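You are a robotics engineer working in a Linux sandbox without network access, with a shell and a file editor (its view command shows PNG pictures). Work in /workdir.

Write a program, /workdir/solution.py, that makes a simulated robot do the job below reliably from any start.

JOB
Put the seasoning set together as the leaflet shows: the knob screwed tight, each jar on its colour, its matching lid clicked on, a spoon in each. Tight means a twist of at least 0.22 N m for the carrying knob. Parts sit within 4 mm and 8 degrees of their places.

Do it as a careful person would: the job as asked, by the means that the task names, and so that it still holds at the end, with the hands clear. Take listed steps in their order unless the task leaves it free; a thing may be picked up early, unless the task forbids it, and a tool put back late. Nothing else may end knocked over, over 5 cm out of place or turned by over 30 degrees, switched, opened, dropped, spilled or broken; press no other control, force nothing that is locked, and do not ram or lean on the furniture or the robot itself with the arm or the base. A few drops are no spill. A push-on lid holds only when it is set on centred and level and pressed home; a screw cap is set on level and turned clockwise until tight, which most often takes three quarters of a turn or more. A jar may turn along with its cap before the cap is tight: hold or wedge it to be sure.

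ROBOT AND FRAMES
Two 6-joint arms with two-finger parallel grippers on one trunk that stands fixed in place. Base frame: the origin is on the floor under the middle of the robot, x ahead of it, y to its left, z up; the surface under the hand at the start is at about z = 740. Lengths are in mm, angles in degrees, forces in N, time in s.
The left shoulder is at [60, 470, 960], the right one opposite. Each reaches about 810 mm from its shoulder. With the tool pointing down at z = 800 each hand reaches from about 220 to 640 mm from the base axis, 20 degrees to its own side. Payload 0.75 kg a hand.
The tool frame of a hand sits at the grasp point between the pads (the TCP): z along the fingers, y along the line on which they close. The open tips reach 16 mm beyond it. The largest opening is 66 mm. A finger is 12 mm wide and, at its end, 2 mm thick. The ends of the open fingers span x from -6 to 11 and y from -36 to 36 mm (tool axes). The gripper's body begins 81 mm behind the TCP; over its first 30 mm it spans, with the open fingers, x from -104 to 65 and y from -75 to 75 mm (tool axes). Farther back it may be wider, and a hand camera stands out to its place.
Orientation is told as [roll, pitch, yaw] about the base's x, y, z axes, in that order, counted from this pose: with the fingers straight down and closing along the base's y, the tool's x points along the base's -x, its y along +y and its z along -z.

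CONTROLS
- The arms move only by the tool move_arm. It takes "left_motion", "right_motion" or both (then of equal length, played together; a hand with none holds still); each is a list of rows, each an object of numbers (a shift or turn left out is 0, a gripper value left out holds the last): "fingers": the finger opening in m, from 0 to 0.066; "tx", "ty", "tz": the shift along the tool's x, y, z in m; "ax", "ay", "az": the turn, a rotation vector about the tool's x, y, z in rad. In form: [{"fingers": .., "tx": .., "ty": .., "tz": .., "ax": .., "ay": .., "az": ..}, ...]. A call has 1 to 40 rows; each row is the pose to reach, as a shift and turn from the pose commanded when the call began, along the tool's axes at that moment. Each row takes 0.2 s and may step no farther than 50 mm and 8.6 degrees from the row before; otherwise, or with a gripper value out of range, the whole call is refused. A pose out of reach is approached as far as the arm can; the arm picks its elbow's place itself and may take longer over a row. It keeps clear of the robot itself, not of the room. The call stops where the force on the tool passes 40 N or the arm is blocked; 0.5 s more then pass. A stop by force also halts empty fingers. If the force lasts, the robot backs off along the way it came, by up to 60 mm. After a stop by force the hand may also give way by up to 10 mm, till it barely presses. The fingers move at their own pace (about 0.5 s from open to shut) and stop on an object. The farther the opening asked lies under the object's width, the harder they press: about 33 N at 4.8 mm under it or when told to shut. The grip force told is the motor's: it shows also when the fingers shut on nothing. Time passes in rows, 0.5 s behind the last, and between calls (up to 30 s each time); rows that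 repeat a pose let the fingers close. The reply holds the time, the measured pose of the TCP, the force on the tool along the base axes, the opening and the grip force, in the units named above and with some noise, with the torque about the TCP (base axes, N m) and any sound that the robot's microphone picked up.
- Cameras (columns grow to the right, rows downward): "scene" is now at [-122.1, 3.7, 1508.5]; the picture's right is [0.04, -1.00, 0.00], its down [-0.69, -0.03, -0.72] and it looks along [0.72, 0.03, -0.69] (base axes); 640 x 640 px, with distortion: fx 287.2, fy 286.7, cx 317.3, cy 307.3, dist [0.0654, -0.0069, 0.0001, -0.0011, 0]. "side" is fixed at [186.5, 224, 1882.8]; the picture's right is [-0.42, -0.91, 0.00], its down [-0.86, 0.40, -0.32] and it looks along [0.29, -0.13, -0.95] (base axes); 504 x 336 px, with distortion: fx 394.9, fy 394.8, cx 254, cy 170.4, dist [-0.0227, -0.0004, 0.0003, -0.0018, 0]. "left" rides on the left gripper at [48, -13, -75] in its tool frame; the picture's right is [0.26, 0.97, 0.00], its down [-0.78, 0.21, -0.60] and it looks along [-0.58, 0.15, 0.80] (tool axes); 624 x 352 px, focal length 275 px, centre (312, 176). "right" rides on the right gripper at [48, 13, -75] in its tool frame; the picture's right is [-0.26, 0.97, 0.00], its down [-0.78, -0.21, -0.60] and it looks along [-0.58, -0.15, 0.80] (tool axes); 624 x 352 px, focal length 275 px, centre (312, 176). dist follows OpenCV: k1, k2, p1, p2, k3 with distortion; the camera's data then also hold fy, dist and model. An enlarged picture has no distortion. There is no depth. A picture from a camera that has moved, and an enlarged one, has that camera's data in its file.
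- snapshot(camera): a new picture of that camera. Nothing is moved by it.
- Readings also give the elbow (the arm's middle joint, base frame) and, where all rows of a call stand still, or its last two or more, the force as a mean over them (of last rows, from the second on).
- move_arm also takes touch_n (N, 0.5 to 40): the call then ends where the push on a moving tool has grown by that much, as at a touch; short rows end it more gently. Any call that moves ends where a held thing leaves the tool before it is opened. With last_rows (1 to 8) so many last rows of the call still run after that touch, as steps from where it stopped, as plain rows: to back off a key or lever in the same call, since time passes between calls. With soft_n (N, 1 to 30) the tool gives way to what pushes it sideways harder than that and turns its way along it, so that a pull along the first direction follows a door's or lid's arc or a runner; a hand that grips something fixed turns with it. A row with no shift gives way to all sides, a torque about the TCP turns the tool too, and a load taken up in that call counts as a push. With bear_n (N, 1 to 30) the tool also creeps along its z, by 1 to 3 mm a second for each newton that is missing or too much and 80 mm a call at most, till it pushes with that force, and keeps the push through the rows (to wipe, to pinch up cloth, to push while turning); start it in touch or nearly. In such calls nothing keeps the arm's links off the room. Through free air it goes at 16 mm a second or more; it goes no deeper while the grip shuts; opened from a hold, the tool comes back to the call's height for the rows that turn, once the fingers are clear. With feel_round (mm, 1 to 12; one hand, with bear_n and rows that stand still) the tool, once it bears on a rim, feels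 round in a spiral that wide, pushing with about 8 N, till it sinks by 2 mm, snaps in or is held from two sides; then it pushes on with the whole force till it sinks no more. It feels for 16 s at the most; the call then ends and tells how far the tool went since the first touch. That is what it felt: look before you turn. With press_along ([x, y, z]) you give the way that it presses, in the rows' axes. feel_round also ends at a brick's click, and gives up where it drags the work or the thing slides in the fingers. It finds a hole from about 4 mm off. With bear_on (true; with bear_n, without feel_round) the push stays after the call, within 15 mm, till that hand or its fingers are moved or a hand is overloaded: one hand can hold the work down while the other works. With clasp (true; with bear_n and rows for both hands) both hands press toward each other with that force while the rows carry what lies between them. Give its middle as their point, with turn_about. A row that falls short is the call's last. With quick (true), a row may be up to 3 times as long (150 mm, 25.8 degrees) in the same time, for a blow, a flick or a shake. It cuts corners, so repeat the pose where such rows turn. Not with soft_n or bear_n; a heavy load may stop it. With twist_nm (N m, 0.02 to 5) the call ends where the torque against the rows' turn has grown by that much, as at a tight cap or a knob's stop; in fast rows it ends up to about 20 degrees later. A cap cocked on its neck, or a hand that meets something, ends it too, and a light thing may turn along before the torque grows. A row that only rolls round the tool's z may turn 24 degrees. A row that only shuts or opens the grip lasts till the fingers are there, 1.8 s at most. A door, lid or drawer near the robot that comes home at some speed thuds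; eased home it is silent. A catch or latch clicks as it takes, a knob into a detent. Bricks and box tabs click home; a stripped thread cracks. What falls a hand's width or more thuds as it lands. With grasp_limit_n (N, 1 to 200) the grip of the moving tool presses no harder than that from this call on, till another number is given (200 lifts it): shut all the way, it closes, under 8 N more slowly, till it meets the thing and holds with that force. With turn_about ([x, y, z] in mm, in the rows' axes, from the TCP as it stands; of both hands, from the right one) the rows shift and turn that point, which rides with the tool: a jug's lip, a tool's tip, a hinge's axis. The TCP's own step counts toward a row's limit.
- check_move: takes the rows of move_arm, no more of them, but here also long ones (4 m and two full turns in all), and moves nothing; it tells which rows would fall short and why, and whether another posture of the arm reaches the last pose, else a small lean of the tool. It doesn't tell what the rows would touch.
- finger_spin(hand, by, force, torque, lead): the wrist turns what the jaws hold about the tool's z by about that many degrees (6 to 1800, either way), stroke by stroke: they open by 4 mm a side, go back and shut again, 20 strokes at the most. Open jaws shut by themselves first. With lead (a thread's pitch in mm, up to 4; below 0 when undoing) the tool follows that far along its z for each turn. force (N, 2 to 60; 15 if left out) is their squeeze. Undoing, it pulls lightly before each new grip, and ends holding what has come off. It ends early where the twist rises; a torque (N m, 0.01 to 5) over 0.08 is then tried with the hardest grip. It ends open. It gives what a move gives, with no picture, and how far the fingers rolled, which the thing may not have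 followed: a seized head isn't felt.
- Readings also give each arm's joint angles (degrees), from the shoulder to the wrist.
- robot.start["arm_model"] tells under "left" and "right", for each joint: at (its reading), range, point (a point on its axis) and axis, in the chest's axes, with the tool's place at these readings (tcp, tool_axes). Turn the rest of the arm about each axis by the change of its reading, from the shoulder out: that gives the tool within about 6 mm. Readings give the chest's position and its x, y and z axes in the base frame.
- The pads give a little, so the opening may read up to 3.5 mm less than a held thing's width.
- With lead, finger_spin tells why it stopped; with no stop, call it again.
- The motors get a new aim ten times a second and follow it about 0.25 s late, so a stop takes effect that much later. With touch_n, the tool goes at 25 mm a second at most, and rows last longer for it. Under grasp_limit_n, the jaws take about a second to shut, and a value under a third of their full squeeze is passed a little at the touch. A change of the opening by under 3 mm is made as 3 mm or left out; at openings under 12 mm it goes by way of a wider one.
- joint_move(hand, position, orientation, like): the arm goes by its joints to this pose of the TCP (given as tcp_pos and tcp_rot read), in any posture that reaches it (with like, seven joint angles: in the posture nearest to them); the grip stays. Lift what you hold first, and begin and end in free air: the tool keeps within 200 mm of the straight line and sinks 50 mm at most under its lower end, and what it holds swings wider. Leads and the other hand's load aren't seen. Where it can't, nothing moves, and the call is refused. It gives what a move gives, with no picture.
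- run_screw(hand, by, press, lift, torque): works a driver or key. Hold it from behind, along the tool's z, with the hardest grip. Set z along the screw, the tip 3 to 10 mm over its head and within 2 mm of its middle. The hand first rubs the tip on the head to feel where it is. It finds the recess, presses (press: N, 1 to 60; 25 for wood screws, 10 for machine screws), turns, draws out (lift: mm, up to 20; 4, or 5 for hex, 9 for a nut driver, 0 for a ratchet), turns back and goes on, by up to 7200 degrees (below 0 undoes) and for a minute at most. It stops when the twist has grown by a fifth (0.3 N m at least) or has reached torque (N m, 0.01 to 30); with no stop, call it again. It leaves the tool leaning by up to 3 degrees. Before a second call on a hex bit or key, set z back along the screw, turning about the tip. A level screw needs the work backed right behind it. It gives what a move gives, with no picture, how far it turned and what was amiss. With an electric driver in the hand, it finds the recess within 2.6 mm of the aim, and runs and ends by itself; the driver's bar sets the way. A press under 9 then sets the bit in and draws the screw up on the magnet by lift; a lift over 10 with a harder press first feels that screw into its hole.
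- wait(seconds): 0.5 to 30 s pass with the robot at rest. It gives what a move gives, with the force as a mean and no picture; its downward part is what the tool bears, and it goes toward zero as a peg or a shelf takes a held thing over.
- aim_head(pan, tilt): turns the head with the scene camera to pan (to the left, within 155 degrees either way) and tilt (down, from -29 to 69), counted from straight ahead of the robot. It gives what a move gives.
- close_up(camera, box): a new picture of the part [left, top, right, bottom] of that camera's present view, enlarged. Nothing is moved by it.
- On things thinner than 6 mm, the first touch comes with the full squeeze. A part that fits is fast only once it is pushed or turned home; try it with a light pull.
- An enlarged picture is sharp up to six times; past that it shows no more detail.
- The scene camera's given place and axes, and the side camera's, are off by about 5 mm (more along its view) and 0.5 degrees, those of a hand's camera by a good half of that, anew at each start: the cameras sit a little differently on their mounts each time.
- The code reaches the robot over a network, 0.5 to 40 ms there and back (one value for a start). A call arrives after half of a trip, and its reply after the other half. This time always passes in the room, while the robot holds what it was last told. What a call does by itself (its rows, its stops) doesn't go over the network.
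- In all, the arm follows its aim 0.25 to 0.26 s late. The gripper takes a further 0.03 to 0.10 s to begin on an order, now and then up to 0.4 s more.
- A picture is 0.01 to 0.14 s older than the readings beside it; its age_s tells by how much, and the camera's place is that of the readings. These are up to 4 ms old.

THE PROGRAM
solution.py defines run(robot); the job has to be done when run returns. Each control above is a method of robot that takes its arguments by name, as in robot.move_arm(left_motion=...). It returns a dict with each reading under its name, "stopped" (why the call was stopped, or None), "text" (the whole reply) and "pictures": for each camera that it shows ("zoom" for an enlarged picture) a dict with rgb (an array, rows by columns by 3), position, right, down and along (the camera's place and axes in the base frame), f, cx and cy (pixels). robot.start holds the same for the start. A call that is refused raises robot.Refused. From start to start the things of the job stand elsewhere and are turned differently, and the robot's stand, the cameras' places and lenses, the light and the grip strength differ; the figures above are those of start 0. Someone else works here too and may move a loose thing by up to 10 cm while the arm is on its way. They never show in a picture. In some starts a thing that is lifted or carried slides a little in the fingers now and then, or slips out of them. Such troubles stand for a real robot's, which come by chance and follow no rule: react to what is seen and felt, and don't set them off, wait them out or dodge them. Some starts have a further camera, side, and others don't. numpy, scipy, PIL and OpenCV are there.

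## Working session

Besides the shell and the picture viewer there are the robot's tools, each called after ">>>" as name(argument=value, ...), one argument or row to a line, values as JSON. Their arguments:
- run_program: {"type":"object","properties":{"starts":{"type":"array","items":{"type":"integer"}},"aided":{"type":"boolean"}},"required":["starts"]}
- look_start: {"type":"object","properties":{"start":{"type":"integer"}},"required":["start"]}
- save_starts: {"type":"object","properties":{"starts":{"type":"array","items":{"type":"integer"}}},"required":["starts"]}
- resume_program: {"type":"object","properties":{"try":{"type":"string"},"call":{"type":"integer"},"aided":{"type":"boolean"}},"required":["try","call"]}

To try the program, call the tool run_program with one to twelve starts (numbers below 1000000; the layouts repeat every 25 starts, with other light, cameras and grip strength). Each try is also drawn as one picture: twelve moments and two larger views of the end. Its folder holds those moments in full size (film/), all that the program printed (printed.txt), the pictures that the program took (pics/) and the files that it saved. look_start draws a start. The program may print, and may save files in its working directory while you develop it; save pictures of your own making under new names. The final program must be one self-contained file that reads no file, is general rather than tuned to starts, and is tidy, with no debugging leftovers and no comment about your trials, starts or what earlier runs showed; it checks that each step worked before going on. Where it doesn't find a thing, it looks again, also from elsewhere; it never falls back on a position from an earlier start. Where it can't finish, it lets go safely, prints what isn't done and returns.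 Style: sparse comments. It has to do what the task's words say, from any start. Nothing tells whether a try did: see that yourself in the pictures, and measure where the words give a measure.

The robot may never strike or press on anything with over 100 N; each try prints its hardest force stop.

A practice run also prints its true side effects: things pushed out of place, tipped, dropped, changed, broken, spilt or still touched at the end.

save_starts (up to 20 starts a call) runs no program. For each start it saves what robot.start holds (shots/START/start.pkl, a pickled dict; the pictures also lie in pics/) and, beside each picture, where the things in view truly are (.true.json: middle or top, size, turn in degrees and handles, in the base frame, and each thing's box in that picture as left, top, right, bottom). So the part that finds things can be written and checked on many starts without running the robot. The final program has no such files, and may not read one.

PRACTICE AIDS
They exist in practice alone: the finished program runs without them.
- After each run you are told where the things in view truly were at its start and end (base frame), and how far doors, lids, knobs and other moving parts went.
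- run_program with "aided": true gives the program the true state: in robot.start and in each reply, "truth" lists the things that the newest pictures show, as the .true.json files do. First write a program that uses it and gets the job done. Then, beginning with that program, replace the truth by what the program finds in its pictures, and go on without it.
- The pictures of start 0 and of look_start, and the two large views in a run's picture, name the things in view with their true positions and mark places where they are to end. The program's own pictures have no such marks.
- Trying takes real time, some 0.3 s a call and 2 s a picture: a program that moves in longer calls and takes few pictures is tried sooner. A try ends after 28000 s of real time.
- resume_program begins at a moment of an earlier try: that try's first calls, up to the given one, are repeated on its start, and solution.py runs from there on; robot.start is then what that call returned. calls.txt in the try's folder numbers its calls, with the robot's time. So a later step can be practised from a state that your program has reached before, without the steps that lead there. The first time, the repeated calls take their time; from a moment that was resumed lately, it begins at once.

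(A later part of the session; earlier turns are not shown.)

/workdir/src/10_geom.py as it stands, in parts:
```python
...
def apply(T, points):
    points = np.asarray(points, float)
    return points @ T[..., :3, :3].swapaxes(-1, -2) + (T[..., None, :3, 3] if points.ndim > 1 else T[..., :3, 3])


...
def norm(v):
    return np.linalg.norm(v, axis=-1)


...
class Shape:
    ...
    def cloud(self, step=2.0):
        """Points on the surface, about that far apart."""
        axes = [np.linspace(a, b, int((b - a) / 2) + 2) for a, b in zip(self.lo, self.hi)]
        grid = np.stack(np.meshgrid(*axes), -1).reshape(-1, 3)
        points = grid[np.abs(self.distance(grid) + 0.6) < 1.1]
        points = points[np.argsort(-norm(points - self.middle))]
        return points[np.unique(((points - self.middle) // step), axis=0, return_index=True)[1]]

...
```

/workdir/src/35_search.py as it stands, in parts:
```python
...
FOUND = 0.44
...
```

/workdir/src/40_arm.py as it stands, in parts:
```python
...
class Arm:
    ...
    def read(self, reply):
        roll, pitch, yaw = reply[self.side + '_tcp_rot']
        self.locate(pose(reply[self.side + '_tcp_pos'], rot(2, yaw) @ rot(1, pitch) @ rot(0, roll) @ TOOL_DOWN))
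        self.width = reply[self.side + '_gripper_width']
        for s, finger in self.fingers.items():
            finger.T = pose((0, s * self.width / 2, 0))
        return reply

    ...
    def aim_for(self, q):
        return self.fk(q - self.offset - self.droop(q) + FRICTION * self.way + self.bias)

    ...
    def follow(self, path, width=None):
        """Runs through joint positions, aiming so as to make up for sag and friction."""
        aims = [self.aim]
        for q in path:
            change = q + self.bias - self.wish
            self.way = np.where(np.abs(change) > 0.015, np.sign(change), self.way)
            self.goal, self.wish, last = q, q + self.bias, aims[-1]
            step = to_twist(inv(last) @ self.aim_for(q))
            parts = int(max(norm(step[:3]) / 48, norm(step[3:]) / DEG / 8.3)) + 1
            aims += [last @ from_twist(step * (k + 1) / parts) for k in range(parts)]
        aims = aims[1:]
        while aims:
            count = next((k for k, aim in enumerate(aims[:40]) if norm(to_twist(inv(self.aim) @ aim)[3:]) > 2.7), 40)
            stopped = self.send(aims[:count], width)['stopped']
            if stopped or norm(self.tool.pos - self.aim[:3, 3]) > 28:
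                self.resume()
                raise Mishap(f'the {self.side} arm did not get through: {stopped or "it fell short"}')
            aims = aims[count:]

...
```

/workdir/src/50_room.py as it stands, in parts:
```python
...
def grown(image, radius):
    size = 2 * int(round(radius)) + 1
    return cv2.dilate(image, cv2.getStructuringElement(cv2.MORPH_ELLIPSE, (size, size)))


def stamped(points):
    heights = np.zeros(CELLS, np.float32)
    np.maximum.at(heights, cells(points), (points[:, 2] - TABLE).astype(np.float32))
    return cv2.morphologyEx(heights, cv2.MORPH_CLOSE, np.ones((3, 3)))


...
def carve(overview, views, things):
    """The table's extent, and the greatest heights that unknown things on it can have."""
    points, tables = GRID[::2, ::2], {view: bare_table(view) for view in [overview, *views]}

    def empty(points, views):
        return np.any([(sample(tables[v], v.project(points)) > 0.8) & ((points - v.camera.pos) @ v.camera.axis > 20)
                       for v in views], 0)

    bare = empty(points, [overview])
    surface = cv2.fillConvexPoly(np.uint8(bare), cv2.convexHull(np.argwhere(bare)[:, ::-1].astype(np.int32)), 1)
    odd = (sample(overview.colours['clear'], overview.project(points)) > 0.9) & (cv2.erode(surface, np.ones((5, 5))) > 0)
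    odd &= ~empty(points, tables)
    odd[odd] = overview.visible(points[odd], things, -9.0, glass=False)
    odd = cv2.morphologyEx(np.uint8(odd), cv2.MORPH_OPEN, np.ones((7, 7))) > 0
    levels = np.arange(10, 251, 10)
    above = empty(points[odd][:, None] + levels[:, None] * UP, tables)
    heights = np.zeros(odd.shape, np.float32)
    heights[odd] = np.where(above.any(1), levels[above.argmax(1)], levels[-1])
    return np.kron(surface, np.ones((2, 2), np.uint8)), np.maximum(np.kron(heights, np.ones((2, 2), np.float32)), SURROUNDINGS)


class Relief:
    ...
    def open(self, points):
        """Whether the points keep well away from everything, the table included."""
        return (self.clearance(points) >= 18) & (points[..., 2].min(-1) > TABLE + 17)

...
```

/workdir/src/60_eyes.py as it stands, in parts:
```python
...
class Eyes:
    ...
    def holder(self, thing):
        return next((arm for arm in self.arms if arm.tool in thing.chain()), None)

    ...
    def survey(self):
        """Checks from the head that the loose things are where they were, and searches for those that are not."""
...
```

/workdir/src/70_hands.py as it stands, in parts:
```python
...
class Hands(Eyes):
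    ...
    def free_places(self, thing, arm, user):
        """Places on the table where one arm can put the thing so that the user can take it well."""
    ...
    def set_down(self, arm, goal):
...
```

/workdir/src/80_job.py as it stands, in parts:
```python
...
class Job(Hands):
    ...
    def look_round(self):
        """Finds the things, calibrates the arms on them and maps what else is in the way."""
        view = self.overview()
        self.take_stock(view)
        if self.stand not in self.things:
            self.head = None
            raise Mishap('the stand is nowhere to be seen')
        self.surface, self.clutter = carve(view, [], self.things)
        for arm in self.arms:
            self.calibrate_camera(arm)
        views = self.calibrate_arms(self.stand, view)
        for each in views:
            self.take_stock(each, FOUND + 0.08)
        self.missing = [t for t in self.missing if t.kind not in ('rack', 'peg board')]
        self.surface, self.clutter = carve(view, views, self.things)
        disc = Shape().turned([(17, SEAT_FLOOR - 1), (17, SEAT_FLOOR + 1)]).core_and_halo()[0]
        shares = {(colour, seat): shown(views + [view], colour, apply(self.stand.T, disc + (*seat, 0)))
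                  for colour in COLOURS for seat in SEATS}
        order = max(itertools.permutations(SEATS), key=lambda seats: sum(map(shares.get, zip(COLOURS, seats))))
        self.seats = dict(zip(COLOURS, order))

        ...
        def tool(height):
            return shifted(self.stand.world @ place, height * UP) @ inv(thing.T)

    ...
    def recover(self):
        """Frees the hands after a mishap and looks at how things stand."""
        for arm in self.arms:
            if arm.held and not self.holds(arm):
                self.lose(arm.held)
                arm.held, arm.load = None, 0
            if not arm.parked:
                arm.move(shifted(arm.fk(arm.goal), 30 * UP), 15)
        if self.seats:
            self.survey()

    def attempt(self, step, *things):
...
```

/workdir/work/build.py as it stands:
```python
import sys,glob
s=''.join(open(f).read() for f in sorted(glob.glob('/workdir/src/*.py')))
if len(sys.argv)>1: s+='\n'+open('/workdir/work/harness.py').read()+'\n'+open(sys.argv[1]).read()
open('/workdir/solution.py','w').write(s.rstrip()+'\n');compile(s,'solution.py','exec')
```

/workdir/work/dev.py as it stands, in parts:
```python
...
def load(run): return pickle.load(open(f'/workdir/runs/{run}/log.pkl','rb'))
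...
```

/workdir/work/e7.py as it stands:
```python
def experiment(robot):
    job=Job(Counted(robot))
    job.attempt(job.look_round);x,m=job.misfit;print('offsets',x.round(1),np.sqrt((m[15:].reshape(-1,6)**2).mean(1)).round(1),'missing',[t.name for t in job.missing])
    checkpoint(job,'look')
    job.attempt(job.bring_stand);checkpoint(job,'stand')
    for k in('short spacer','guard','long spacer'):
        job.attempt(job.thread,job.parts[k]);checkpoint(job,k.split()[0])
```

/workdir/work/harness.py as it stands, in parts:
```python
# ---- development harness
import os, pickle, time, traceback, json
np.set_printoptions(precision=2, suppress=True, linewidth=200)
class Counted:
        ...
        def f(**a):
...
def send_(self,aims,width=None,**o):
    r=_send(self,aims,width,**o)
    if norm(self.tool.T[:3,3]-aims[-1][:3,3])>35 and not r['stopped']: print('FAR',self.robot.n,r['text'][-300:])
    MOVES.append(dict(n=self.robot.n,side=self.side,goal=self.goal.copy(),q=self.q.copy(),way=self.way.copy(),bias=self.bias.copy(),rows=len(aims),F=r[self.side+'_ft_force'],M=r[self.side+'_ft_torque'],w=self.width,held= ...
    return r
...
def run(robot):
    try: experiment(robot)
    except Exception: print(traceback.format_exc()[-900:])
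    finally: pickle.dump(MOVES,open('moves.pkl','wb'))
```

>>> run_program(
  starts=[0,1,4],
  aided=true,
)

```text
start 0: the program ran to its end; ended at 254 s after 165 calls; force stops 0; side effects: none; picture: runs/022_start0/film.png
truly, at the start (base frame, mm): seasoning stand base middle [511.0, -15.0, 815.0], turned -89.0 degrees; short spacer middle [308.0, -146.0, 751.0], turned -127.0 degrees; jar guard middle [517.0, 187.0, 754.0], turned -4.0 degrees; long spacer middle [343.0, -76.0, 775.0], turned 94.0 degrees; red spoon jar middle [432.0, -365.0, 775.0], turned 132.0 degrees; stopper spoon middle [563.0, 540.0, 755.0], turned -12.0 degrees; yellow spoon jar middle [343.0, 2.0, 775.0], turned 177.0 degrees; stopper spoon middle [420.0, 459.0, 756.0], turned 104.0 degrees; green spoon jar middle [683.0, -83.0, 775.0], turned -24.0 degrees; stopper spoon middle [633.0, 348.0, 756.0], turned -24.0 degrees; blue spoon jar middle [622.0, -203.0, 775.0], turned -167.0 degrees; stopper spoon middle [675.0, 294.0, 755.0], turned -111.0 degrees; carrying knob middle [375.0, 78.0, 756.0], turned -19.0 degrees; red jar lid middle [525.0, -178.0, 747.0], turned 104.0 degrees; yellow jar lid middle [331.0, -388.0, 747.0], turned -106.0 degrees; green jar lid middle [637.0, -342.0, 747.0], turned 119.0 degrees
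truly, at the end (base frame, mm): seasoning stand base middle [511.0, -15.0, 815.0], turned -89.0 degrees; short spacer middle [308.0, -146.0, 751.0], turned -127.0 degrees; jar guard middle [517.0, 187.0, 754.0], turned -4.0 degrees; long spacer middle [469.0, -261.0, 775.0], turned 65.0 degrees; red spoon jar middle [432.0, -365.0, 775.0], turned 132.0 degrees; stopper spoon middle [563.0, 540.0, 755.0], turned -12.0 degrees; yellow spoon jar middle [293.0, -558.0, 789.0], turned 117.0 degrees; stopper spoon middle [420.0, 459.0, 756.0], turned 104.0 degrees; green spoon jar middle [683.0, -83.0, 775.0], turned -24.0 degrees; stopper spoon middle [633.0, 348.0, 756.0], turned -24.0 degrees; blue spoon jar middle [622.0, -203.0, 775.0], turned -167.0 degrees; stopper spoon middle [675.0, 294.0, 755.0], turned -111.0 degrees; carrying knob middle [375.0, 78.0, 756.0], turned -19.0 degrees; red jar lid middle [294.0, -557.0, 747.0], turned 89.0 degrees; yellow jar lid middle [331.0, -388.0, 747.0], turned -106.0 degrees; green jar lid middle [637.0, -342.0, 747.0], turned 119.0 degrees
Trouble: the left arm did not get through: it fell short.
FAR 22 orce: 0.0
right_joint angles: [-20.6, -19.9, 0.0, 113.8, -0.2, 86.0, -20.8]
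right_elbow: [17.1, -454.0, 1261.9]
left joints allow a turn about the tool's z of: [30.0, -320.0]
chest position: [0.1, 0.1, 960.1]
chest axes: [[1.0, 0.0, 0.0], [0.0, 1.0, 0.0], [0.0, 0.0, 1.0]]
head pan, tilt: [0.1, 45.0]
Trouble: the left arm did not get through: it fell short.
offsets [-1.   0.4 -0.3  3.1  0.1 -1.7  0.7  0.6 -0.7 -1.8  0.3 -1.   0.3 -0.3 -0.1] [1.4 1.  1.3 1.6 1.2 0.9 1.1 0.8 0.5 1.1 0.6 1.4 0.9 1.1] missing []
== look call 72 t=136.2 real=133 incalls=79
Trouble: the right arm did not get through: it fell short.
[92] SOUND heard: thud
Trouble: the right arm did not get through: it fell short.
[112] SOUND heard: thud
Trouble: the short spacer is not where it was.
Trouble: the short spacer is not where it was.
Trouble: the short spacer is not where it was.
Trouble: the short spacer is not where it was.
aceback (most recent call last):
  File "solution.py", line 1657, in run
    try: experiment(robot)
         ~~~~~~~~~~^^^^^^^
  File "solution.py", line 1665, in experiment
    job.attempt(job.bring_stand);checkpoint(job,'stand')
    ~~~~~~~~~~~^^^^^^^^^^^^^^^^^
  File "solution.py", line 1580, in attempt
    return step(*things)
  File "solution.py", line 1477, in bring_stand
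    self.relocate(thing, self.left if thing.kind == 'spoon' else self.right)
    ~~~~~~~~~~~~~^^^^^^^^^^^^^^^^^^^^^^^^^^^^^^^^^^^^^^^^^^^^^^^^^^^^^^^^^^^
  File "solution.py", line 1391, in relocate
    if self.pick(thing, plan):
       ~~~~~~~~~^^^^^^^^^^^^^
  File "solution.py", line 1350, in pick
    self.sight(arm, thing, 10)
    ~~~~~~~~~~^^^^^^^^^^^^^^^^
  File "solution.py", line 1298, in sight
    raise Mishap(f'the {thing.name} is not where it was')
<run_path>.Mishap: the short spacer is not where it was

start 1: the program ran to its end; ended at 306 s after 204 calls; force stops 0; side effects: none; picture: runs/022_start1/film.png
truly, at the start (base frame, mm): seasoning stand base middle [535.0, -47.0, 815.0], turned 21.0 degrees; short spacer middle [394.0, 107.0, 751.0], turned 85.0 degrees; jar guard middle [535.0, 181.0, 754.0], turned 86.0 degrees; long spacer middle [652.0, 329.0, 775.0], turned 82.0 degrees; red spoon jar middle [587.0, -205.0, 775.0], turned -98.0 degrees; stopper spoon middle [366.0, 27.0, 755.0], turned -153.0 degrees; yellow spoon jar middle [334.0, -173.0, 775.0], turned -168.0 degrees; stopper spoon middle [368.0, 199.0, 756.0], turned -20.0 degrees; green spoon jar middle [443.0, -207.0, 775.0], turned 65.0 degrees; stopper spoon middle [518.0, 381.0, 756.0], turned 23.0 degrees; blue spoon jar middle [351.0, -62.0, 775.0], turned 97.0 degrees; stopper spoon middle [413.0, 239.0, 755.0], turned -168.0 degrees; carrying knob middle [300.0, 5.0, 756.0], turned 178.0 degrees; red jar lid middle [382.0, -332.0, 747.0], turned 36.0 degrees; yellow jar lid middle [289.0, -450.0, 747.0], turned 9.0 degrees; green jar lid middle [427.0, -417.0, 747.0], turned 97.0 degrees
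truly, at the end (base frame, mm): seasoning stand base middle [354.0, -126.0, 815.0], turned 6.0 degrees; short spacer middle [354.0, -126.0, 769.0], turned 94.0 degrees; jar guard middle [535.0, 181.0, 754.0], turned 86.0 degrees; long spacer middle [652.0, 329.0, 775.0], turned 82.0 degrees; red spoon jar middle [587.0, -205.0, 775.0], turned -98.0 degrees; stopper spoon middle [366.0, 27.0, 755.0], turned -153.0 degrees; yellow spoon jar middle [476.0, -300.0, 775.0], turned 161.0 degrees; stopper spoon middle [368.0, 199.0, 756.0], turned -20.0 degrees; green spoon jar middle [523.0, -452.0, 775.0], turned 34.0 degrees; stopper spoon middle [518.0, 381.0, 756.0], turned 23.0 degrees; blue spoon jar middle [573.0, -301.0, 775.0], turned 81.0 degrees; stopper spoon middle [413.0, 239.0, 755.0], turned -168.0 degrees; carrying knob middle [300.0, 5.0, 756.0], turned 178.0 degrees; red jar lid middle [382.0, -332.0, 747.0], turned 36.0 degrees; yellow jar lid middle [289.0, -450.0, 747.0], turned 9.0 degrees; green jar lid middle [427.0, -417.0, 747.0], turned 97.0 degrees
: [229.9, -317.8, 1163.8]
right joints allow a turn about the tool's z of: [170.0, -170.0]
chest position: [0.1, 0.1, 959.9]
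chest axes: [[1.0, 0.0, -0.0001], [0.0, 1.0, 0.0], [0.0001, 0.0, 1.0]]
head pan, tilt: [-0.1, 45.0]
Trouble: the right arm did not get through: it fell short.
== stand call 131 t=216.6 real=179 incalls=134
Trouble: the left arm did not get through: it fell short.
FAR 173 rce: 0.0
right_joint angles: [61.3, -32.4, 0.0, 147.2, -31.0, 24.9, 39.2]
right_elbow: [6.9, -567.1, 1244.9]
left joints allow a turn about the tool's z of: [170.0, -170.0]
chest position: [-0.0, 0.1, 959.9]
chest axes: [[1.0, 0.0, 0.0], [0.0, 1.0, 0.0], [0.0, 0.0, 1.0]]
head pan, tilt: [-0.1, 45.0]
Trouble: the left arm did not get through: it fell short.
FAR 201 rce: 0.0
right_joint angles: [61.8, -32.6, 0.0, 147.2, -31.2, 25.6, 39.5]
right_elbow: [6.9, -568.0, 1245.1]
left joints allow a turn about the tool's z of: [170.0, -170.0]
chest position: [-0.0, 0.1, 959.9]
chest axes: [[1.0, 0.0, 0.0], [0.0, 1.0, 0.0], [0.0, 0.0, 1.0]]
head pan, tilt: [-0.1, 45.0]
Trouble: the left arm did not get through: it fell short.
FAR 202 rce: 0.2
right_joint angles: [61.8, -32.6, 0.0, 147.2, -31.2, 25.6, 39.5]
right_elbow: [6.9, -568.0, 1245.1]
left joints allow a turn about the tool's z of: [170.0, -170.0]
chest position: [-0.0, 0.1, 959.9]
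chest axes: [[1.0, 0.0, 0.0], [0.0, 1.0, 0.0], [0.0, 0.0, 1.0]]
head pan, tilt: [-0.1, 45.0]
Trouble: the left arm did not get through: it fell short.
Trouble: the left arm did not get through: it fell short.
Trouble: the left arm did not get through: it fell short.
Traceback (most recent call last):
  File "solution.py", line 1657, in run
    try: experiment(robot)
         ~~~~~~~~~~^^^^^^^
  File "solution.py", line 1667, in experiment
    job.attempt(job.thread,job.parts[k]);checkpoint(job,k.split()[0])
    ~~~~~~~~~~~^^^^^^^^^^^^^^^^^^^^^^^^^
  File "solution.py", line 1579, in attempt
    self.recover()
    ~~~~~~~~~~~~^^
  File "solution.py", line 1570, in recover
    arm.move(shifted(arm.fk(arm.goal), 30 * UP), 15)
    ~~~~~~~~^^^^^^^^^^^^^^^^^^^^^^^^^^^^^^^^^^^^^^^^
  File "solution.py", line 844, in move
    self.follow(self.straight(self.fk(self.goal), T, pace), width)
    ~~~~~~~~~~~^^^^^^^^^^^^^^^^^^^^^^^^^^^^^^^^^^^^^^^^^^^^^^^^^^^
  File "solution.py", line 828, in follow
    raise Mishap(f'the {self.side} arm did not get through: {stopped or "it fell short"}')
<run_path>.Mishap: the left arm did not get through: it fell short

start 4: the program ran to its end; ended at 189 s after 107 calls; force stops 0; side effects: cruet base is still touched; picture: runs/022_start4/film.png
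truly, at the start (base frame, mm): seasoning stand base middle [480.0, -90.0, 815.0], turned -90.0 degrees; short spacer middle [460.0, 190.0, 751.0], turned 69.0 degrees; jar guard middle [595.0, 115.0, 754.0], turned 165.0 degrees; long spacer middle [337.0, -138.0, 775.0], turned -130.0 degrees; red spoon jar middle [654.0, -273.0, 775.0], turned -83.0 degrees; stopper spoon middle [371.0, 110.0, 755.0], turned 37.0 degrees; yellow spoon jar middle [607.0, -446.0, 775.0], turned -14.0 degrees; stopper spoon middle [432.0, 38.0, 755.0], turned -151.0 degrees; green spoon jar middle [382.0, -500.0, 775.0], turned 92.0 degrees; stopper spoon middle [421.0, 121.0, 756.0], turned -168.0 degrees; blue spoon jar middle [543.0, -268.0, 775.0], turned -23.0 degrees; stopper spoon middle [395.0, 359.0, 755.0], turned -154.0 degrees; carrying knob middle [311.0, 0.0, 756.0], turned -66.0 degrees; red jar lid middle [363.0, -263.0, 747.0], turned 134.0 degrees; yellow jar lid middle [368.0, -375.0, 747.0], turned -135.0 degrees; green jar lid middle [634.0, -145.0, 747.0], turned -116.0 degrees
truly, at the end (base frame, mm): seasoning stand base middle [479.0, -89.0, 954.0], turned -90.0 degrees; short spacer middle [460.0, 190.0, 751.0], turned 69.0 degrees; jar guard middle [595.0, 115.0, 754.0], turned 165.0 degrees; long spacer middle [438.0, -299.0, 775.0], turned -160.0 degrees; red spoon jar middle [654.0, -273.0, 775.0], turned -83.0 degrees; stopper spoon middle [371.0, 110.0, 755.0], turned 37.0 degrees; yellow spoon jar middle [607.0, -446.0, 775.0], turned -14.0 degrees; stopper spoon middle [432.0, 38.0, 755.0], turned -151.0 degrees; green spoon jar middle [382.0, -500.0, 775.0], turned 92.0 degrees; stopper spoon middle [421.0, 121.0, 756.0], turned -168.0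 degrees; blue spoon jar middle [543.0, -268.0, 775.0], turned -23.0 degrees; stopper spoon middle [395.0, 359.0, 755.0], turned -154.0 degrees; carrying knob middle [532.0, -371.0, 756.0], turned -117.0 degrees; red jar lid middle [363.0, -263.0, 747.0], turned 134.0 degrees; yellow jar lid middle [368.0, -375.0, 747.0], turned -135.0 degrees; green jar lid middle [634.0, -145.0, 747.0], turned -116.0 degrees
offsets [ 0.9  0.  -0.1  0.3  2.2  5.2  0.7  0.1 -0.3 -0.9 -1.6 -0.3 -2.3 -0.7 -0.2] [1.1 0.6 1.6 2.  1.2 1.3 0.9 0.7 0.9 0.9 1.1 1.2 1.  1.4] missing []
== look call 49 t=116.5 real=102 incalls=63
Trouble: the knob is not where it was.
Trouble: the right arm did not get through: it fell short.
Trouble: the right arm did not get through: it fell short.
Trouble: the right arm did not get through: it fell short.
Trouble: the right arm did not get through: it fell short.
Trouble: the right arm did not get through: it fell short.
Traceback (most recent call last):
  File "solution.py", line 1657, in run
    try: experiment(robot)
         ~~~~~~~~~~^^^^^^^
  File "solution.py", line 1665, in experiment
    job.attempt(job.bring_stand);checkpoint(job,'stand')
    ~~~~~~~~~~~^^^^^^^^^^^^^^^^^
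  File "solution.py", line 1579, in attempt
    self.recover()
    ~~~~~~~~~~~~^^
  File "solution.py", line 1570, in recover
    arm.move(shifted(arm.fk(arm.goal), 30 * UP), 15)
    ~~~~~~~~^^^^^^^^^^^^^^^^^^^^^^^^^^^^^^^^^^^^^^^^
  File "solution.py", line 844, in move
    self.follow(self.straight(self.fk(self.goal), T, pace), width)
    ~~~~~~~~~~~^^^^^^^^^^^^^^^^^^^^^^^^^^^^^^^^^^^^^^^^^^^^^^^^^^^
  File "solution.py", line 828, in follow
    raise Mishap(f'the {self.side} arm did not get through: {stopped or "it fell short"}')
<run_path>.Mishap: the right arm did not get through: it fell short
```

```bash
cd /workdir && cat work/mv.py; ls runs/022_start0 | head -30 | tr '\n' ' '; echo; grep -v "calibrate\|found" runs/022_start0/log.txt | head -60; sed -n '18,26p' runs/022_start0/calls.txt | cut -c1-300
```

```text
import pickle,sys,numpy as np
np.set_printoptions(precision=2,suppress=True,linewidth=220,floatmode='fixed',sign=' ')
M=pickle.load(open(f'runs/{sys.argv[1]}/moves.pkl','rb'));a,b=map(int,sys.argv[2:4])
for m in M:
    if a<=m['n']<=b: print(m['n'],m['side'][0],f"{m['rows']:2d} t{m['t']:.1f}",'e',m['goal']-m['q'],''.join('-0+'[int(w)+1] for w in m['way']),'miss',m['miss'].round(1),'F',np.round(m['F']).astype(int),'w',m['w'])
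calls.txt cp_look.pkl film film.png log.txt map_look.png moves.pkl n0018_9.jpg n0020_0.jpg n0038_1.jpg n0040_2.jpg n0042_3.jpg n0046_4.jpg n0048_5.jpg n0050_6.jpg n0053_7.jpg n0057_8.jpg n0059_9.jpg n0061_0.jpg n0063_1.jpg n0065_2.jpg n0068_3.jpg n0072_4.jpg n0072_5.jpg n0074_6.jpg n0076_7.jpg n0093_8.jpg n0095_9.jpg n0113_0.jpg n0115_1.jpg 
== look
[72] station [ 400. -100.] ['red lid', 'yellow jar', 'long spacer', 'short spacer']
[72] relocate red lid right lid 0.2
[74] sight red lid 0.72 [-1.1 -0.3  0. ]
[76] sight red lid 0.82 [-0.3 -0.  -0.1]
[79] gripped red lid 51.4 [-0.8  0.3 -0.1]
[91] station [ 400. -100.] ['yellow jar', 'long spacer', 'short spacer']
[91] relocate yellow jar right jar 0.7
[93] sight yellow jar 0.76 [-0.6 -0.8 -0.1]
[95] sight yellow jar 0.76 [-0.1 -0.3 -0.5]
[98] gripped yellow jar 51.1 [0.3 1.4 0.9]
[111] station [ 400. -100.] ['long spacer', 'short spacer']
[111] relocate long spacer right long spacer 0.5
[113] sight long spacer 0.78 [ 0.1  0.7 -0.1]
[115] sight long spacer 0.9 [-0.9 -0.7 -0.1]
[118] gripped long spacer 16.6 [0.3 1.3 0.6]
[120] hold long spacer 0.65 [-1.8 -2.4  1.7 -2.3  1.8  0. ]
[122] hold long spacer 0.88 [-1.  -1.3 -0.1 -1.1  0.9 -0. ]
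[126] relocate short spacer right short spacer 0.6
[129] sight short spacer [3.9 2.5 0. ]
[139] station [ 400. -100.] ['short spacer']
[139] relocate short spacer right short spacer 0.6
[141] sight short spacer [0. 0. 0.]
[151] station [ 400. -100.] ['short spacer']
[151] relocate short spacer right short spacer 0.6
[153] sight short spacer [0. 0. 0.]
[163] station [ 400. -100.] ['short spacer']
[163] relocate short spacer right short spacer 0.6
[165] sight short spacer [0. 0. 0.]
18 35.6 s snapshot
19 40.1 s move_arm
20 40.1 s snapshot
21 42.0 s move_arm
22 43.1 s move_arm
23 44.4 s move_arm
24 45.2 s joint_move
25 50.1 s move_arm
26 51.0 s move_arm
```

```bash
cd /workdir && python3 - <<'E'
import pickle,numpy as np
np.set_printoptions(precision=1,suppress=True,linewidth=200)
for s in (0,1,4):
    print('start',s)
    M=pickle.load(open(f'runs/022_start{s}/moves.pkl','rb'))
    for i,m in enumerate(M):
        if np.linalg.norm(m['miss'])>14: print(m['n'],m['side'],m['rows'],m['held'],'goal',m['goal'],'q',m['q'],'miss',m['miss'],m['F'], 'prev',M[i-1]['q'])
E
```

```text
start 0
25 left 22 None goal [ 20.6 -19.3 113.8   0.   85.6  20.6] q [ 17.5 -16.4 110.   -2.4  84.8  27.6] miss [ 27.4 -14.4   6.1] [7.6, 2.1, 2.5] prev [-24.3  35.5  50.6 -41.9  76.2 139.3]
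44 left 21 None goal [-12.2  -8.4 134.2 -19.8  26.8 -36.6] q [-16.4   3.2 113.4 -20.5  39.    2.8] miss [ 61.5 -58.9  29.8] [9.9, -2.4, -0.9] prev [-30.   45.   49.3 -27.2  71.2 135.3]
54 left 22 None goal [ 20.6 -19.3 113.8   0.   85.6  20.6] q [ 18.7 -12.7 106.8  -2.5  87.3   1.4] miss [34.7 -6.1  4.9] [7.7, 2.6, 3.2] prev [   4.1   48.5   46.3  -25.   101.4 -167.3]
66 right 24 None goal [-45.3  -0.1 143.9  50.2  62.6 149.9] q [-35.4  -0.8 132.8  40.2  68.3 154.4] miss [27.2  5.5 28.6] [5.4, -4.9, -2.1] prev [ 62.1  49.   44.5 -27.4  73.3 137.2]
70 right 22 None goal [ 60.3  23.8 103.4 -61.5  23.9 151.7] q [ 33.3  14.5 112.9 -29.   36.2 147.6] miss [  68.6 -239.4  -14.3] [-5.8, -3.2, 0.9] prev [-45.5  -6.1 142.2  47.7  67.7 156.4]
start 1
23 left 21 None goal [-32.8  32.6  91.8 -58.8  33.7  86.5] q [-39.5  26.7  98.2 -35.1  42.6  98.5] miss [-92.8  13.  -15.1] [-6.0, 5.0, 2.1] prev [-65.6  11.  123.4  44.2  71.5 154.7]
41 right 22 None goal [-19.5  52.1  51.9  29.4 110.6 152.3] q [-14.1  34.1  69.2  23.6 102.8 128.6] miss [-30.   38.2  58.6] [-11.2, 2.6, -1.4] prev [ 14.2 -53.3 154.3  -3.9  63.8  15.5]
47 right 21 None goal [-43.9 -11.3 154.9  68.9  46.7 161.5] q [-10.7  -2.  140.5  24.   37.7 158.4] miss [ 23.7  51.8 -38.1] [7.6, -0.1, -4.3] prev [ 55.6  17.5 112.  -65.8  19.8 153.5]
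50 right 24 None goal [ 67.8  52.   49.5 -46.1  76.9 163.2] q [ 41.2  36.9  74.2 -18.3  70.1 162.7] miss [  69.7 -199.   -31.3] [-8.7, -7.5, -0.1] prev [-44.1 -11.5 154.9  68.9  47.  161.3]
115 right 40 stand goal [-20.6 -19.3 113.8   0.   85.6 -20.6] q [-15.7 -15.1 108.4   0.1  83.2 -19.2] miss [40.7 11.7  8.4] [9.4, -1.1, -1.2] prev [41.4 37.3 49.8  1.9 57.2 -3.1]
125 right 40 stand goal [ 55.5  15.5 116.  -47.4  23.2  69.6] q [ 55.2   9.6 113.8 -36.7  29.7  57.3] miss [ 0.8 -5.7 45.8] [-5.4, -7.1, -3.0] prev [-20.2 -19.7 113.8  -0.1  85.3 -20.5]
start 4
23 left 25 None goal [-53.8  -8.3 152.6  82.7  35.1 -55.1] q [-41.8   4.9 125.4  54.4  51.6 -88.8] miss [91.4 15.9 29.4] [5.7, -6.1, -2.4] prev [ -13.    35.1   62.7  -12.5   90.1 -167.3]
32 left 26 None goal [ 20.6 -19.3 113.8   0.   85.6  20.6] q [ 17.4 -15.8 110.9  -2.6  83.8  27.7] miss [ 28.6 -15.2  -1.1] [8.2, 2.6, 1.5] prev [-30.4  44.3  67.3 -48.7  53.7 154.7]
40 right 25 None goal [-45.3  -9.3 154.3  59.9  54.8 154.7] q [-39.4 -12.5 146.   50.1  61.1 163.9] miss [14.5  4.4 32.8] [3.9, -4.3, -2.0] prev [ 61.8  48.9  44.2 -30.   88.1 163.2]
43 right 25 None goal [ -51.   -25.   141.9   16.4   65.6 -103.1] q [-48.4 -24.3 144.4  33.2  67.   31. ] miss [36.2 46.6  7. ] [-0.3, 1.3, -5.8] prev [-45.5  -9.2 154.2  59.6  55.2 154.7]
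```

```bash
cd /workdir && cat work/tile.py; ls runs/022_start0/n01[2-6]*; python3 work/tile.py 2 0.9 runs/022_start0/n0129* runs/022_start0/n0141* runs/022_start0/n0122* runs/022_start0/map_look.png; grep -v "calibrate\|found" runs/022_start1/log.txt | tail -40
```

```text
import sys,cv2,numpy as np
def tile(ims,cols,out,scale=1):
    ims=[cv2.resize(i,None,fx=scale,fy=scale,interpolation=cv2.INTER_AREA) if scale!=1 else i for i in ims]
    H=max(i.shape[0] for i in ims);W=max(i.shape[1] for i in ims)
    rows=-(-len(ims)//cols);o=np.zeros((rows*H,cols*W,3),np.uint8)
    for k,i in enumerate(ims): o[k//cols*H:k//cols*H+i.shape[0],k%cols*W:k%cols*W+i.shape[1]]=i
    cv2.imwrite(out,o)
if __name__=='__main__':
    tile([cv2.imread(f) for f in sys.argv[3:]],int(sys.argv[1]),'/workdir/work/t.png',float(sys.argv[2]))
runs/022_start0/n0120_2.jpg
runs/022_start0/n0122_3.jpg
runs/022_start0/n0129_4.jpg
runs/022_start0/n0141_6.jpg
runs/022_start0/n0153_8.jpg
runs/022_start0/n0165_0.jpg
[83] relocate blue jar right jar 1.9
[86] sight blue jar 0.74 [ 0.9  1.  -0.5]
[88] sight blue jar 0.72 [-0.3  0.2 -0.1]
[91] gripped blue jar 51.0 [ 0.1 -0.1 -0.2]
[93] hold blue jar 0.73 [ 0.1  0.1  0.4  0.3  0.1 -0. ]
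[95] hold blue jar 0.69 [ 0.   0.3  0.   0.4 -0.   0. ]
[99] fetch stand ('right', np.float64(3.1), array([ 0.54,  0.22, -0.81]))
[102] sight stand 0.92 [ 0.2 -0.8  0.1]
[104] sight stand 0.94 [0.2 0.2 0.2]
[107] gripped stand 7.4 [1.  0.6 2.2]
[124] station [ 370. -120.] []
[127] hold stand 0.43 [ 23.4   4.4 -11.9   1.1 -10.2   4.8]
== stand
[131] fetch short spacer ('left', np.float64(4.9), array([ 0.18, -0.43, -0.88]))
[135] sight short spacer 0.72 [-0.6 -3.   0. ]
[137] sight short spacer 0.62 [ 0.2 -0.  -0. ]
[140] gripped short spacer 16.0 [ 0.2 -0.6 -0.2]
[142] hold short spacer 0.89 [-0.3  1.  -0.2  2.3  0.9  0. ]
[144] hold short spacer 0.95 [-0.   0.2 -0.1  1.   0.5  0. ]
[147] measure short spacer 0.93 0.89 [10.5 -0.2 -1.7 -0.1  0.  -3.2]
[147] measure short spacer 0.89 0.74 [10.5 -0.2 -1.7 -0.1  0.  -3.2]
[163] hold short spacer 0.87 [-0.1  0.2 -0.7  1.4  0.6 -0. ]
[166] measure short spacer 0.84 0.89 [-1.9  1.2 -2.1  0.3  0.1 -0.1]
[166] measure short spacer 0.87 0.68 [-1.9  1.2 -2.1  0.3  0.1 -0.1]
[167] stage 15 [-0.7 -0.6 -2.9]
[168] stage 9 [ 0.4  0.6 -1.9]
[170] measure short spacer 0.84 0.87 [ 0.2 -0.2 -2.3  0.1  0.  -0. ]
[170] measure short spacer 0.89 0.71 [ 0.2 -0.2 -2.3  0.1  0.  -0. ]
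[171] stage 4.5 [-0.4  0.3  1.4]
[172] in [ 0.5 -1.3  7.5]
[188] hold short spacer 0.89 [-0.   0.3 -0.1  1.   0.3 -0. ]
[191] measure short spacer 0.88 0.9 [-2.3  1.5 -1.8  0.   0.  -0. ]
[191] measure short spacer 0.9 0.76 [-2.3  1.5 -1.8  0.   0.  -0. ]
[192] stage 15 [0.7 0.3 4.1]
[193] stage 9 [ 0.3 -0.4 -0.5]
[195] measure short spacer 0.85 0.89 [ 0.5 -0.4 -1.9 -0.1 -0.  -0.1]
[195] measure short spacer 0.88 0.75 [ 0.5 -0.4 -1.9 -0.1 -0.  -0.1]
[196] stage 4.5 [-0.5  0.3 -1.7]
[197] in [ 0.1 -0.4  2.5]
[198] down 11.999854553321143 [ 0.3 -1.1  2.1]
```

View /workdir/work/t.png

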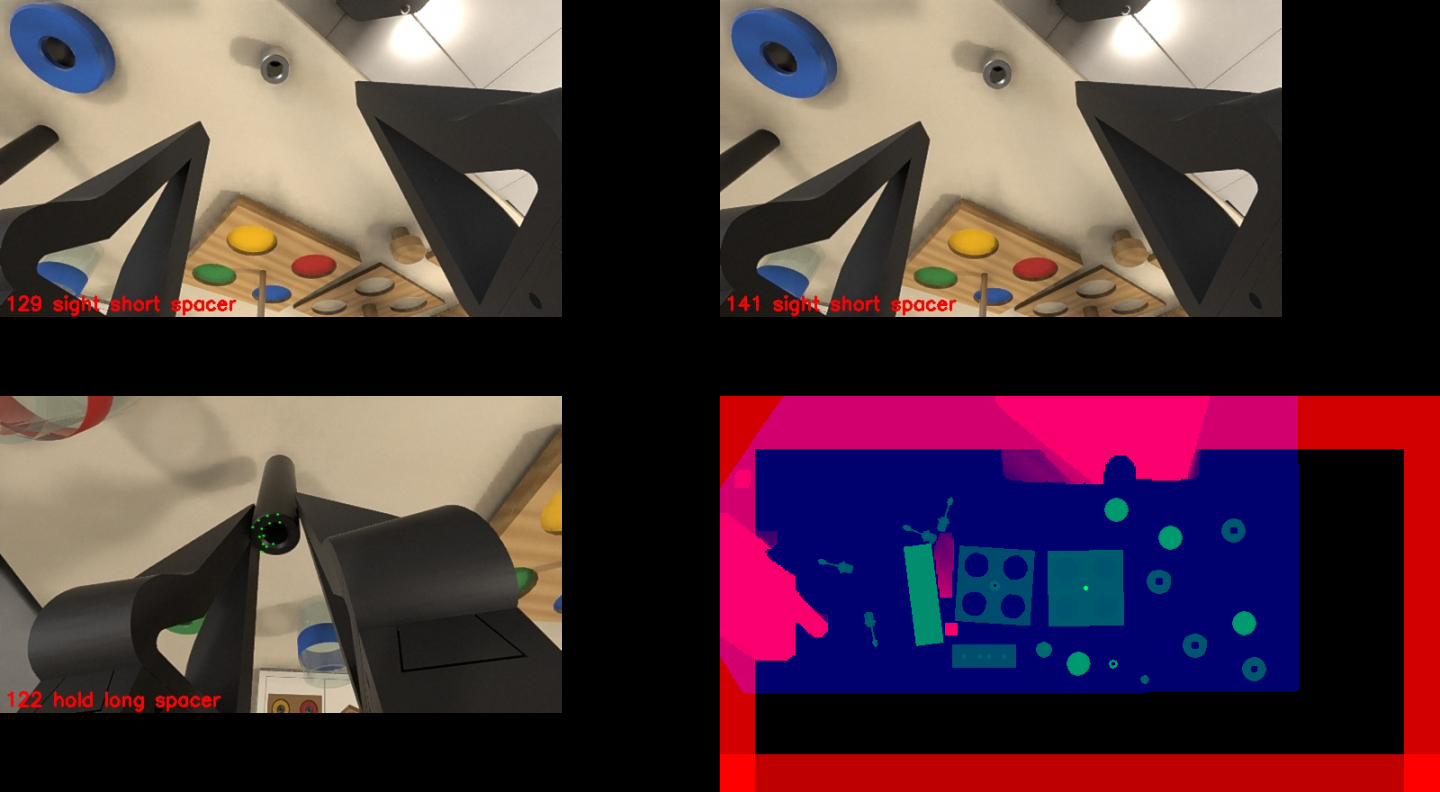

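```bash
cd /workdir && cat > work/sub.py <<'E'
def sub(path,old,new,count=1):
    p='/workdir/'+path;s=open(p).read()
    assert s.count(old)>=1,('NOT FOUND',path,old[:70])
    assert count!=1 or s.count(old)==1,('MANY',path,old[:70])
    open(p,'w').write(s.replace(old,new))
def between(path,a,b,new):
    p='/workdir/'+path;s=open(p).read();i=s.index(a);j=s.index(b,i) if b else len(s)
    open(p,'w').write(s[:i]+new+s[j:])
E
python3 - <<'E'
import sys;sys.path.insert(0,'work')
from sub import *
sub('src/40_arm.py',"if stopped or norm(self.tool.pos - self.aim[:3, 3]) > 28:","if stopped or norm((self.aim_for(self.q) - self.aim)[:3, 3]) > 25:")
sub('work/harness.py',"if norm(self.tool.T[:3,3]-aims[-1][:3,3])>35 and not r['stopped']: print('FAR',self.robot.n,r['text'][-300:])","if norm((self.aim_for(self.q)-aims[-1])[:3,3])>25 and not r['stopped']: print('FAR',self.robot.n,self.side,(self.aim_for(self.q)-aims[-1])[:3,3].round(),self.q.round(),r['text'][:r['text'].find('t: ')][:200])")
sub('src/50_room.py',"""    odd = cv2.morphologyEx(np.uint8(odd), cv2.MORPH_OPEN, np.ones((7, 7))) > 0
""","""    count, patches = cv2.connectedComponents(cv2.morphologyEx(np.uint8(odd), cv2.MORPH_OPEN, np.ones((7, 7))))
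    between = grown(stamped(np.vstack([apply(t.world, t.shape.cloud()) for t in things])), 20)[::2, ::2] > 0
    odd = np.isin(patches, [k for k in range(1, count) if between[patches == k].mean() < 0.85])
""")
sub('src/80_job.py',"""        if self.seats:
            self.survey()
""","""        for arm in self.arms:
            if arm.held and arm.held is not self.stand:
                self.set_down(arm, self.free_places(arm.held, arm, arm))
        if self.seats and not self.holder(self.stand):
            self.survey()
""")
sub('work/harness.py',"traceback.format_exc()[-900:]","' <'.join(f'{f.name}:{f.lineno}' for f in traceback.extract_tb(sys.exc_info()[2])[::-1]),repr(sys.exc_info()[1])")
sub('work/harness.py',"import os,","import sys, os,")
E
python3 work/build.py work/e7.py
```

```text
(no output)
```

>>> run_program(
  starts=[0,1,4],
  aided=true,
)

```text
start 0: the program ran to its end; ended at 304 s after 205 calls; force stops 0; side effects: none; picture: runs/023_start0/film.png
truly, at the start (base frame, mm): seasoning stand base middle [511.0, -15.0, 815.0], turned -89.0 degrees; short spacer middle [308.0, -146.0, 751.0], turned -127.0 degrees; jar guard middle [517.0, 187.0, 754.0], turned -4.0 degrees; long spacer middle [343.0, -76.0, 775.0], turned 94.0 degrees; red spoon jar middle [432.0, -365.0, 775.0], turned 132.0 degrees; stopper spoon middle [563.0, 540.0, 755.0], turned -12.0 degrees; yellow spoon jar middle [343.0, 2.0, 775.0], turned 177.0 degrees; stopper spoon middle [420.0, 459.0, 756.0], turned 104.0 degrees; green spoon jar middle [683.0, -83.0, 775.0], turned -24.0 degrees; stopper spoon middle [633.0, 348.0, 756.0], turned -24.0 degrees; blue spoon jar middle [622.0, -203.0, 775.0], turned -167.0 degrees; stopper spoon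 middle [675.0, 294.0, 755.0], turned -111.0 degrees; carrying knob middle [375.0, 78.0, 756.0], turned -19.0 degrees; red jar lid middle [525.0, -178.0, 747.0], turned 104.0 degrees; yellow jar lid middle [331.0, -388.0, 747.0], turned -106.0 degrees; green jar lid middle [637.0, -342.0, 747.0], turned 119.0 degrees
truly, at the end (base frame, mm): seasoning stand base middle [399.0, -103.0, 815.0], turned -88.0 degrees; short spacer middle [399.0, -103.0, 769.0], turned -156.0 degrees; jar guard middle [399.0, -103.0, 794.0], turned -87.0 degrees; long spacer middle [399.0, -103.0, 843.0], turned 90.0 degrees; red spoon jar middle [432.0, -365.0, 775.0], turned 132.0 degrees; stopper spoon middle [563.0, 540.0, 755.0], turned -12.0 degrees; yellow spoon jar middle [531.0, -376.0, 775.0], turned 132.0 degrees; stopper spoon middle [420.0, 459.0, 756.0], turned 104.0 degrees; green spoon jar middle [683.0, -83.0, 775.0], turned -24.0 degrees; stopper spoon middle [633.0, 348.0, 756.0], turned -24.0 degrees; blue spoon jar middle [622.0, -203.0, 775.0], turned -167.0 degrees; stopper spoon middle [675.0, 294.0, 755.0], turned -111.0 degrees; carrying knob middle [375.0, 78.0, 756.0], turned -19.0 degrees; red jar lid middle [507.0, -279.0, 747.0], turned 120.0 degrees; yellow jar lid middle [331.0, -388.0, 747.0], turned -106.0 degrees; green jar lid middle [637.0, -342.0, 747.0], turned 119.0 degrees
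offsets [-0.9  0.2 -0.1  3.2  0.  -1.7  0.8  0.6 -0.7 -1.9  0.3 -0.9 -0.   0.1 -0. ] [1.1 0.9 1.1 1.  1.  1.1 0.8 0.8 0.6 1.2 0.6 1.5 0.8 1.2] missing []
== look call 50 t=109.3 real=95 incalls=59
== stand call 128 t=206.2 real=163 incalls=120
== short call 153 t=235.0 real=187 incalls=142
== guard call 179 t=269.9 real=216 incalls=169
== long call 205 t=304.3 real=242 incalls=193

start 1: the program ran to its end; ended at 290 s after 191 calls; force stops 0; side effects: none; picture: runs/023_start1/film.png
truly, at the start (base frame, mm): seasoning stand base middle [535.0, -47.0, 815.0], turned 21.0 degrees; short spacer middle [394.0, 107.0, 751.0], turned 85.0 degrees; jar guard middle [535.0, 181.0, 754.0], turned 86.0 degrees; long spacer middle [652.0, 329.0, 775.0], turned 82.0 degrees; red spoon jar middle [587.0, -205.0, 775.0], turned -98.0 degrees; stopper spoon middle [366.0, 27.0, 755.0], turned -153.0 degrees; yellow spoon jar middle [334.0, -173.0, 775.0], turned -168.0 degrees; stopper spoon middle [368.0, 199.0, 756.0], turned -20.0 degrees; green spoon jar middle [443.0, -207.0, 775.0], turned 65.0 degrees; stopper spoon middle [518.0, 381.0, 756.0], turned 23.0 degrees; blue spoon jar middle [351.0, -62.0, 775.0], turned 97.0 degrees; stopper spoon middle [413.0, 239.0, 755.0], turned -168.0 degrees; carrying knob middle [300.0, 5.0, 756.0], turned 178.0 degrees; red jar lid middle [382.0, -332.0, 747.0], turned 36.0 degrees; yellow jar lid middle [289.0, -450.0, 747.0], turned 9.0 degrees; green jar lid middle [427.0, -417.0, 747.0], turned 97.0 degrees
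truly, at the end (base frame, mm): seasoning stand base middle [366.0, -125.0, 815.0], turned 3.0 degrees; jar guard middle [367.0, -126.0, 794.0], turned 93.0 degrees; long spacer middle [367.0, -126.0, 843.0], turned 33.0 degrees; red spoon jar middle [587.0, -205.0, 775.0], turned -98.0 degrees; stopper spoon middle [366.0, 27.0, 755.0], turned -153.0 degrees; yellow spoon jar middle [477.0, -299.0, 775.0], turned 161.0 degrees; stopper spoon middle [368.0, 199.0, 756.0], turned -20.0 degrees; green spoon jar middle [524.0, -450.0, 775.0], turned 34.0 degrees; stopper spoon middle [518.0, 381.0, 756.0], turned 23.0 degrees; blue spoon jar middle [300.0, -301.0, 775.0], turned 81.0 degrees; stopper spoon middle [413.0, 239.0, 755.0], turned -168.0 degrees; carrying knob middle [300.0, 5.0, 756.0], turned 178.0 degrees; red jar lid middle [382.0, -332.0, 747.0], turned 36.0 degrees; yellow jar lid middle [289.0, -450.0, 747.0], turned 9.0 degrees; green jar lid middle [427.0, -417.0, 747.0], turned 97.0 degrees; blue jar lid middle [602.0, -391.0, 747.0], turned 142.0 degrees
offsets [ 0.9  0.1  0.  -0.1  0.7 -1.3 -0.6  0.3 -0.7  2.8 -1.2 -1.7 -1.7 -0.3 -0. ] [0.7 1.1 1.7 0.7 0.8 1.4 0.9 0.6 0.5 0.6 0.5 1.3 1.4 0.3] missing []
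== look call 49 t=106.7 real=99 incalls=60
== stand call 112 t=187.3 real=162 incalls=116
== short call 139 t=224.5 real=190 incalls=143
== guard call 165 t=257.8 real=216 incalls=167
== long call 191 t=289.8 real=239 incalls=190

start 4: the program ran to its end; ended at 713 s after 625 calls; force stops 0; side effects: none; picture: runs/023_start4/film.png
truly, at the start (base frame, mm): seasoning stand base middle [480.0, -90.0, 815.0], turned -90.0 degrees; short spacer middle [460.0, 190.0, 751.0], turned 69.0 degrees; jar guard middle [595.0, 115.0, 754.0], turned 165.0 degrees; long spacer middle [337.0, -138.0, 775.0], turned -130.0 degrees; red spoon jar middle [654.0, -273.0, 775.0], turned -83.0 degrees; stopper spoon middle [371.0, 110.0, 755.0], turned 37.0 degrees; yellow spoon jar middle [607.0, -446.0, 775.0], turned -14.0 degrees; stopper spoon middle [432.0, 38.0, 755.0], turned -151.0 degrees; green spoon jar middle [382.0, -500.0, 775.0], turned 92.0 degrees; stopper spoon middle [421.0, 121.0, 756.0], turned -168.0 degrees; blue spoon jar middle [543.0, -268.0, 775.0], turned -23.0 degrees; stopper spoon middle [395.0, 359.0, 755.0], turned -154.0 degrees; carrying knob middle [311.0, 0.0, 756.0], turned -66.0 degrees; red jar lid middle [363.0, -263.0, 747.0], turned 134.0 degrees; yellow jar lid middle [368.0, -375.0, 747.0], turned -135.0 degrees; green jar lid middle [634.0, -145.0, 747.0], turned -116.0 degrees
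truly, at the end (base frame, mm): seasoning stand base middle [378.0, -103.0, 815.0], turned -109.0 degrees; short spacer middle [377.0, -103.0, 769.0], turned -85.0 degrees; jar guard middle [378.0, -103.0, 794.0], turned 148.0 degrees; long spacer middle [378.0, -103.0, 843.0], turned -135.0 degrees; red spoon jar middle [654.0, -273.0, 775.0], turned -83.0 degrees; stopper spoon middle [371.0, 110.0, 755.0], turned 37.0 degrees; yellow spoon jar middle [607.0, -446.0, 775.0], turned -14.0 degrees; stopper spoon middle [432.0, 38.0, 755.0], turned -151.0 degrees; green spoon jar middle [382.0, -500.0, 775.0], turned 92.0 degrees; stopper spoon middle [421.0, 121.0, 756.0], turned -168.0 degrees; blue spoon jar middle [543.0, -268.0, 775.0], turned -23.0 degrees; stopper spoon middle [395.0, 359.0, 755.0], turned -154.0 degrees; carrying knob middle [448.0, -307.0, 756.0], turned -125.0 degrees; red jar lid middle [363.0, -263.0, 747.0], turned 134.0 degrees; yellow jar lid middle [368.0, -375.0, 747.0], turned -135.0 degrees; green jar lid middle [634.0, -145.0, 747.0], turned -116.0 degrees
offsets [ 0.9  0.  -0.1  0.2  2.2  5.2  0.8  0.1 -0.3 -1.  -1.6 -0.3 -2.2 -0.9 -0.2] [0.9 0.6 1.6 1.9 1.2 1.3 0.7 0.7 0.9 1.  1.1 1.3 1.1 1.4] missing []
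== look call 49 t=117.9 real=112 incalls=63
== stand call 95 t=177.8 real=151 incalls=97
Trouble: the short spacer does not go in.
Trouble: the short spacer does not go in.
Trouble: the short spacer does not go in.
Trouble: the short spacer does not go in.
Trouble: the short spacer does not go in.
== short call 573 t=645.8 real=550 incalls=473
== guard call 599 t=678.2 real=573 incalls=495
== long call 625 t=712.7 real=599 incalls=519
```

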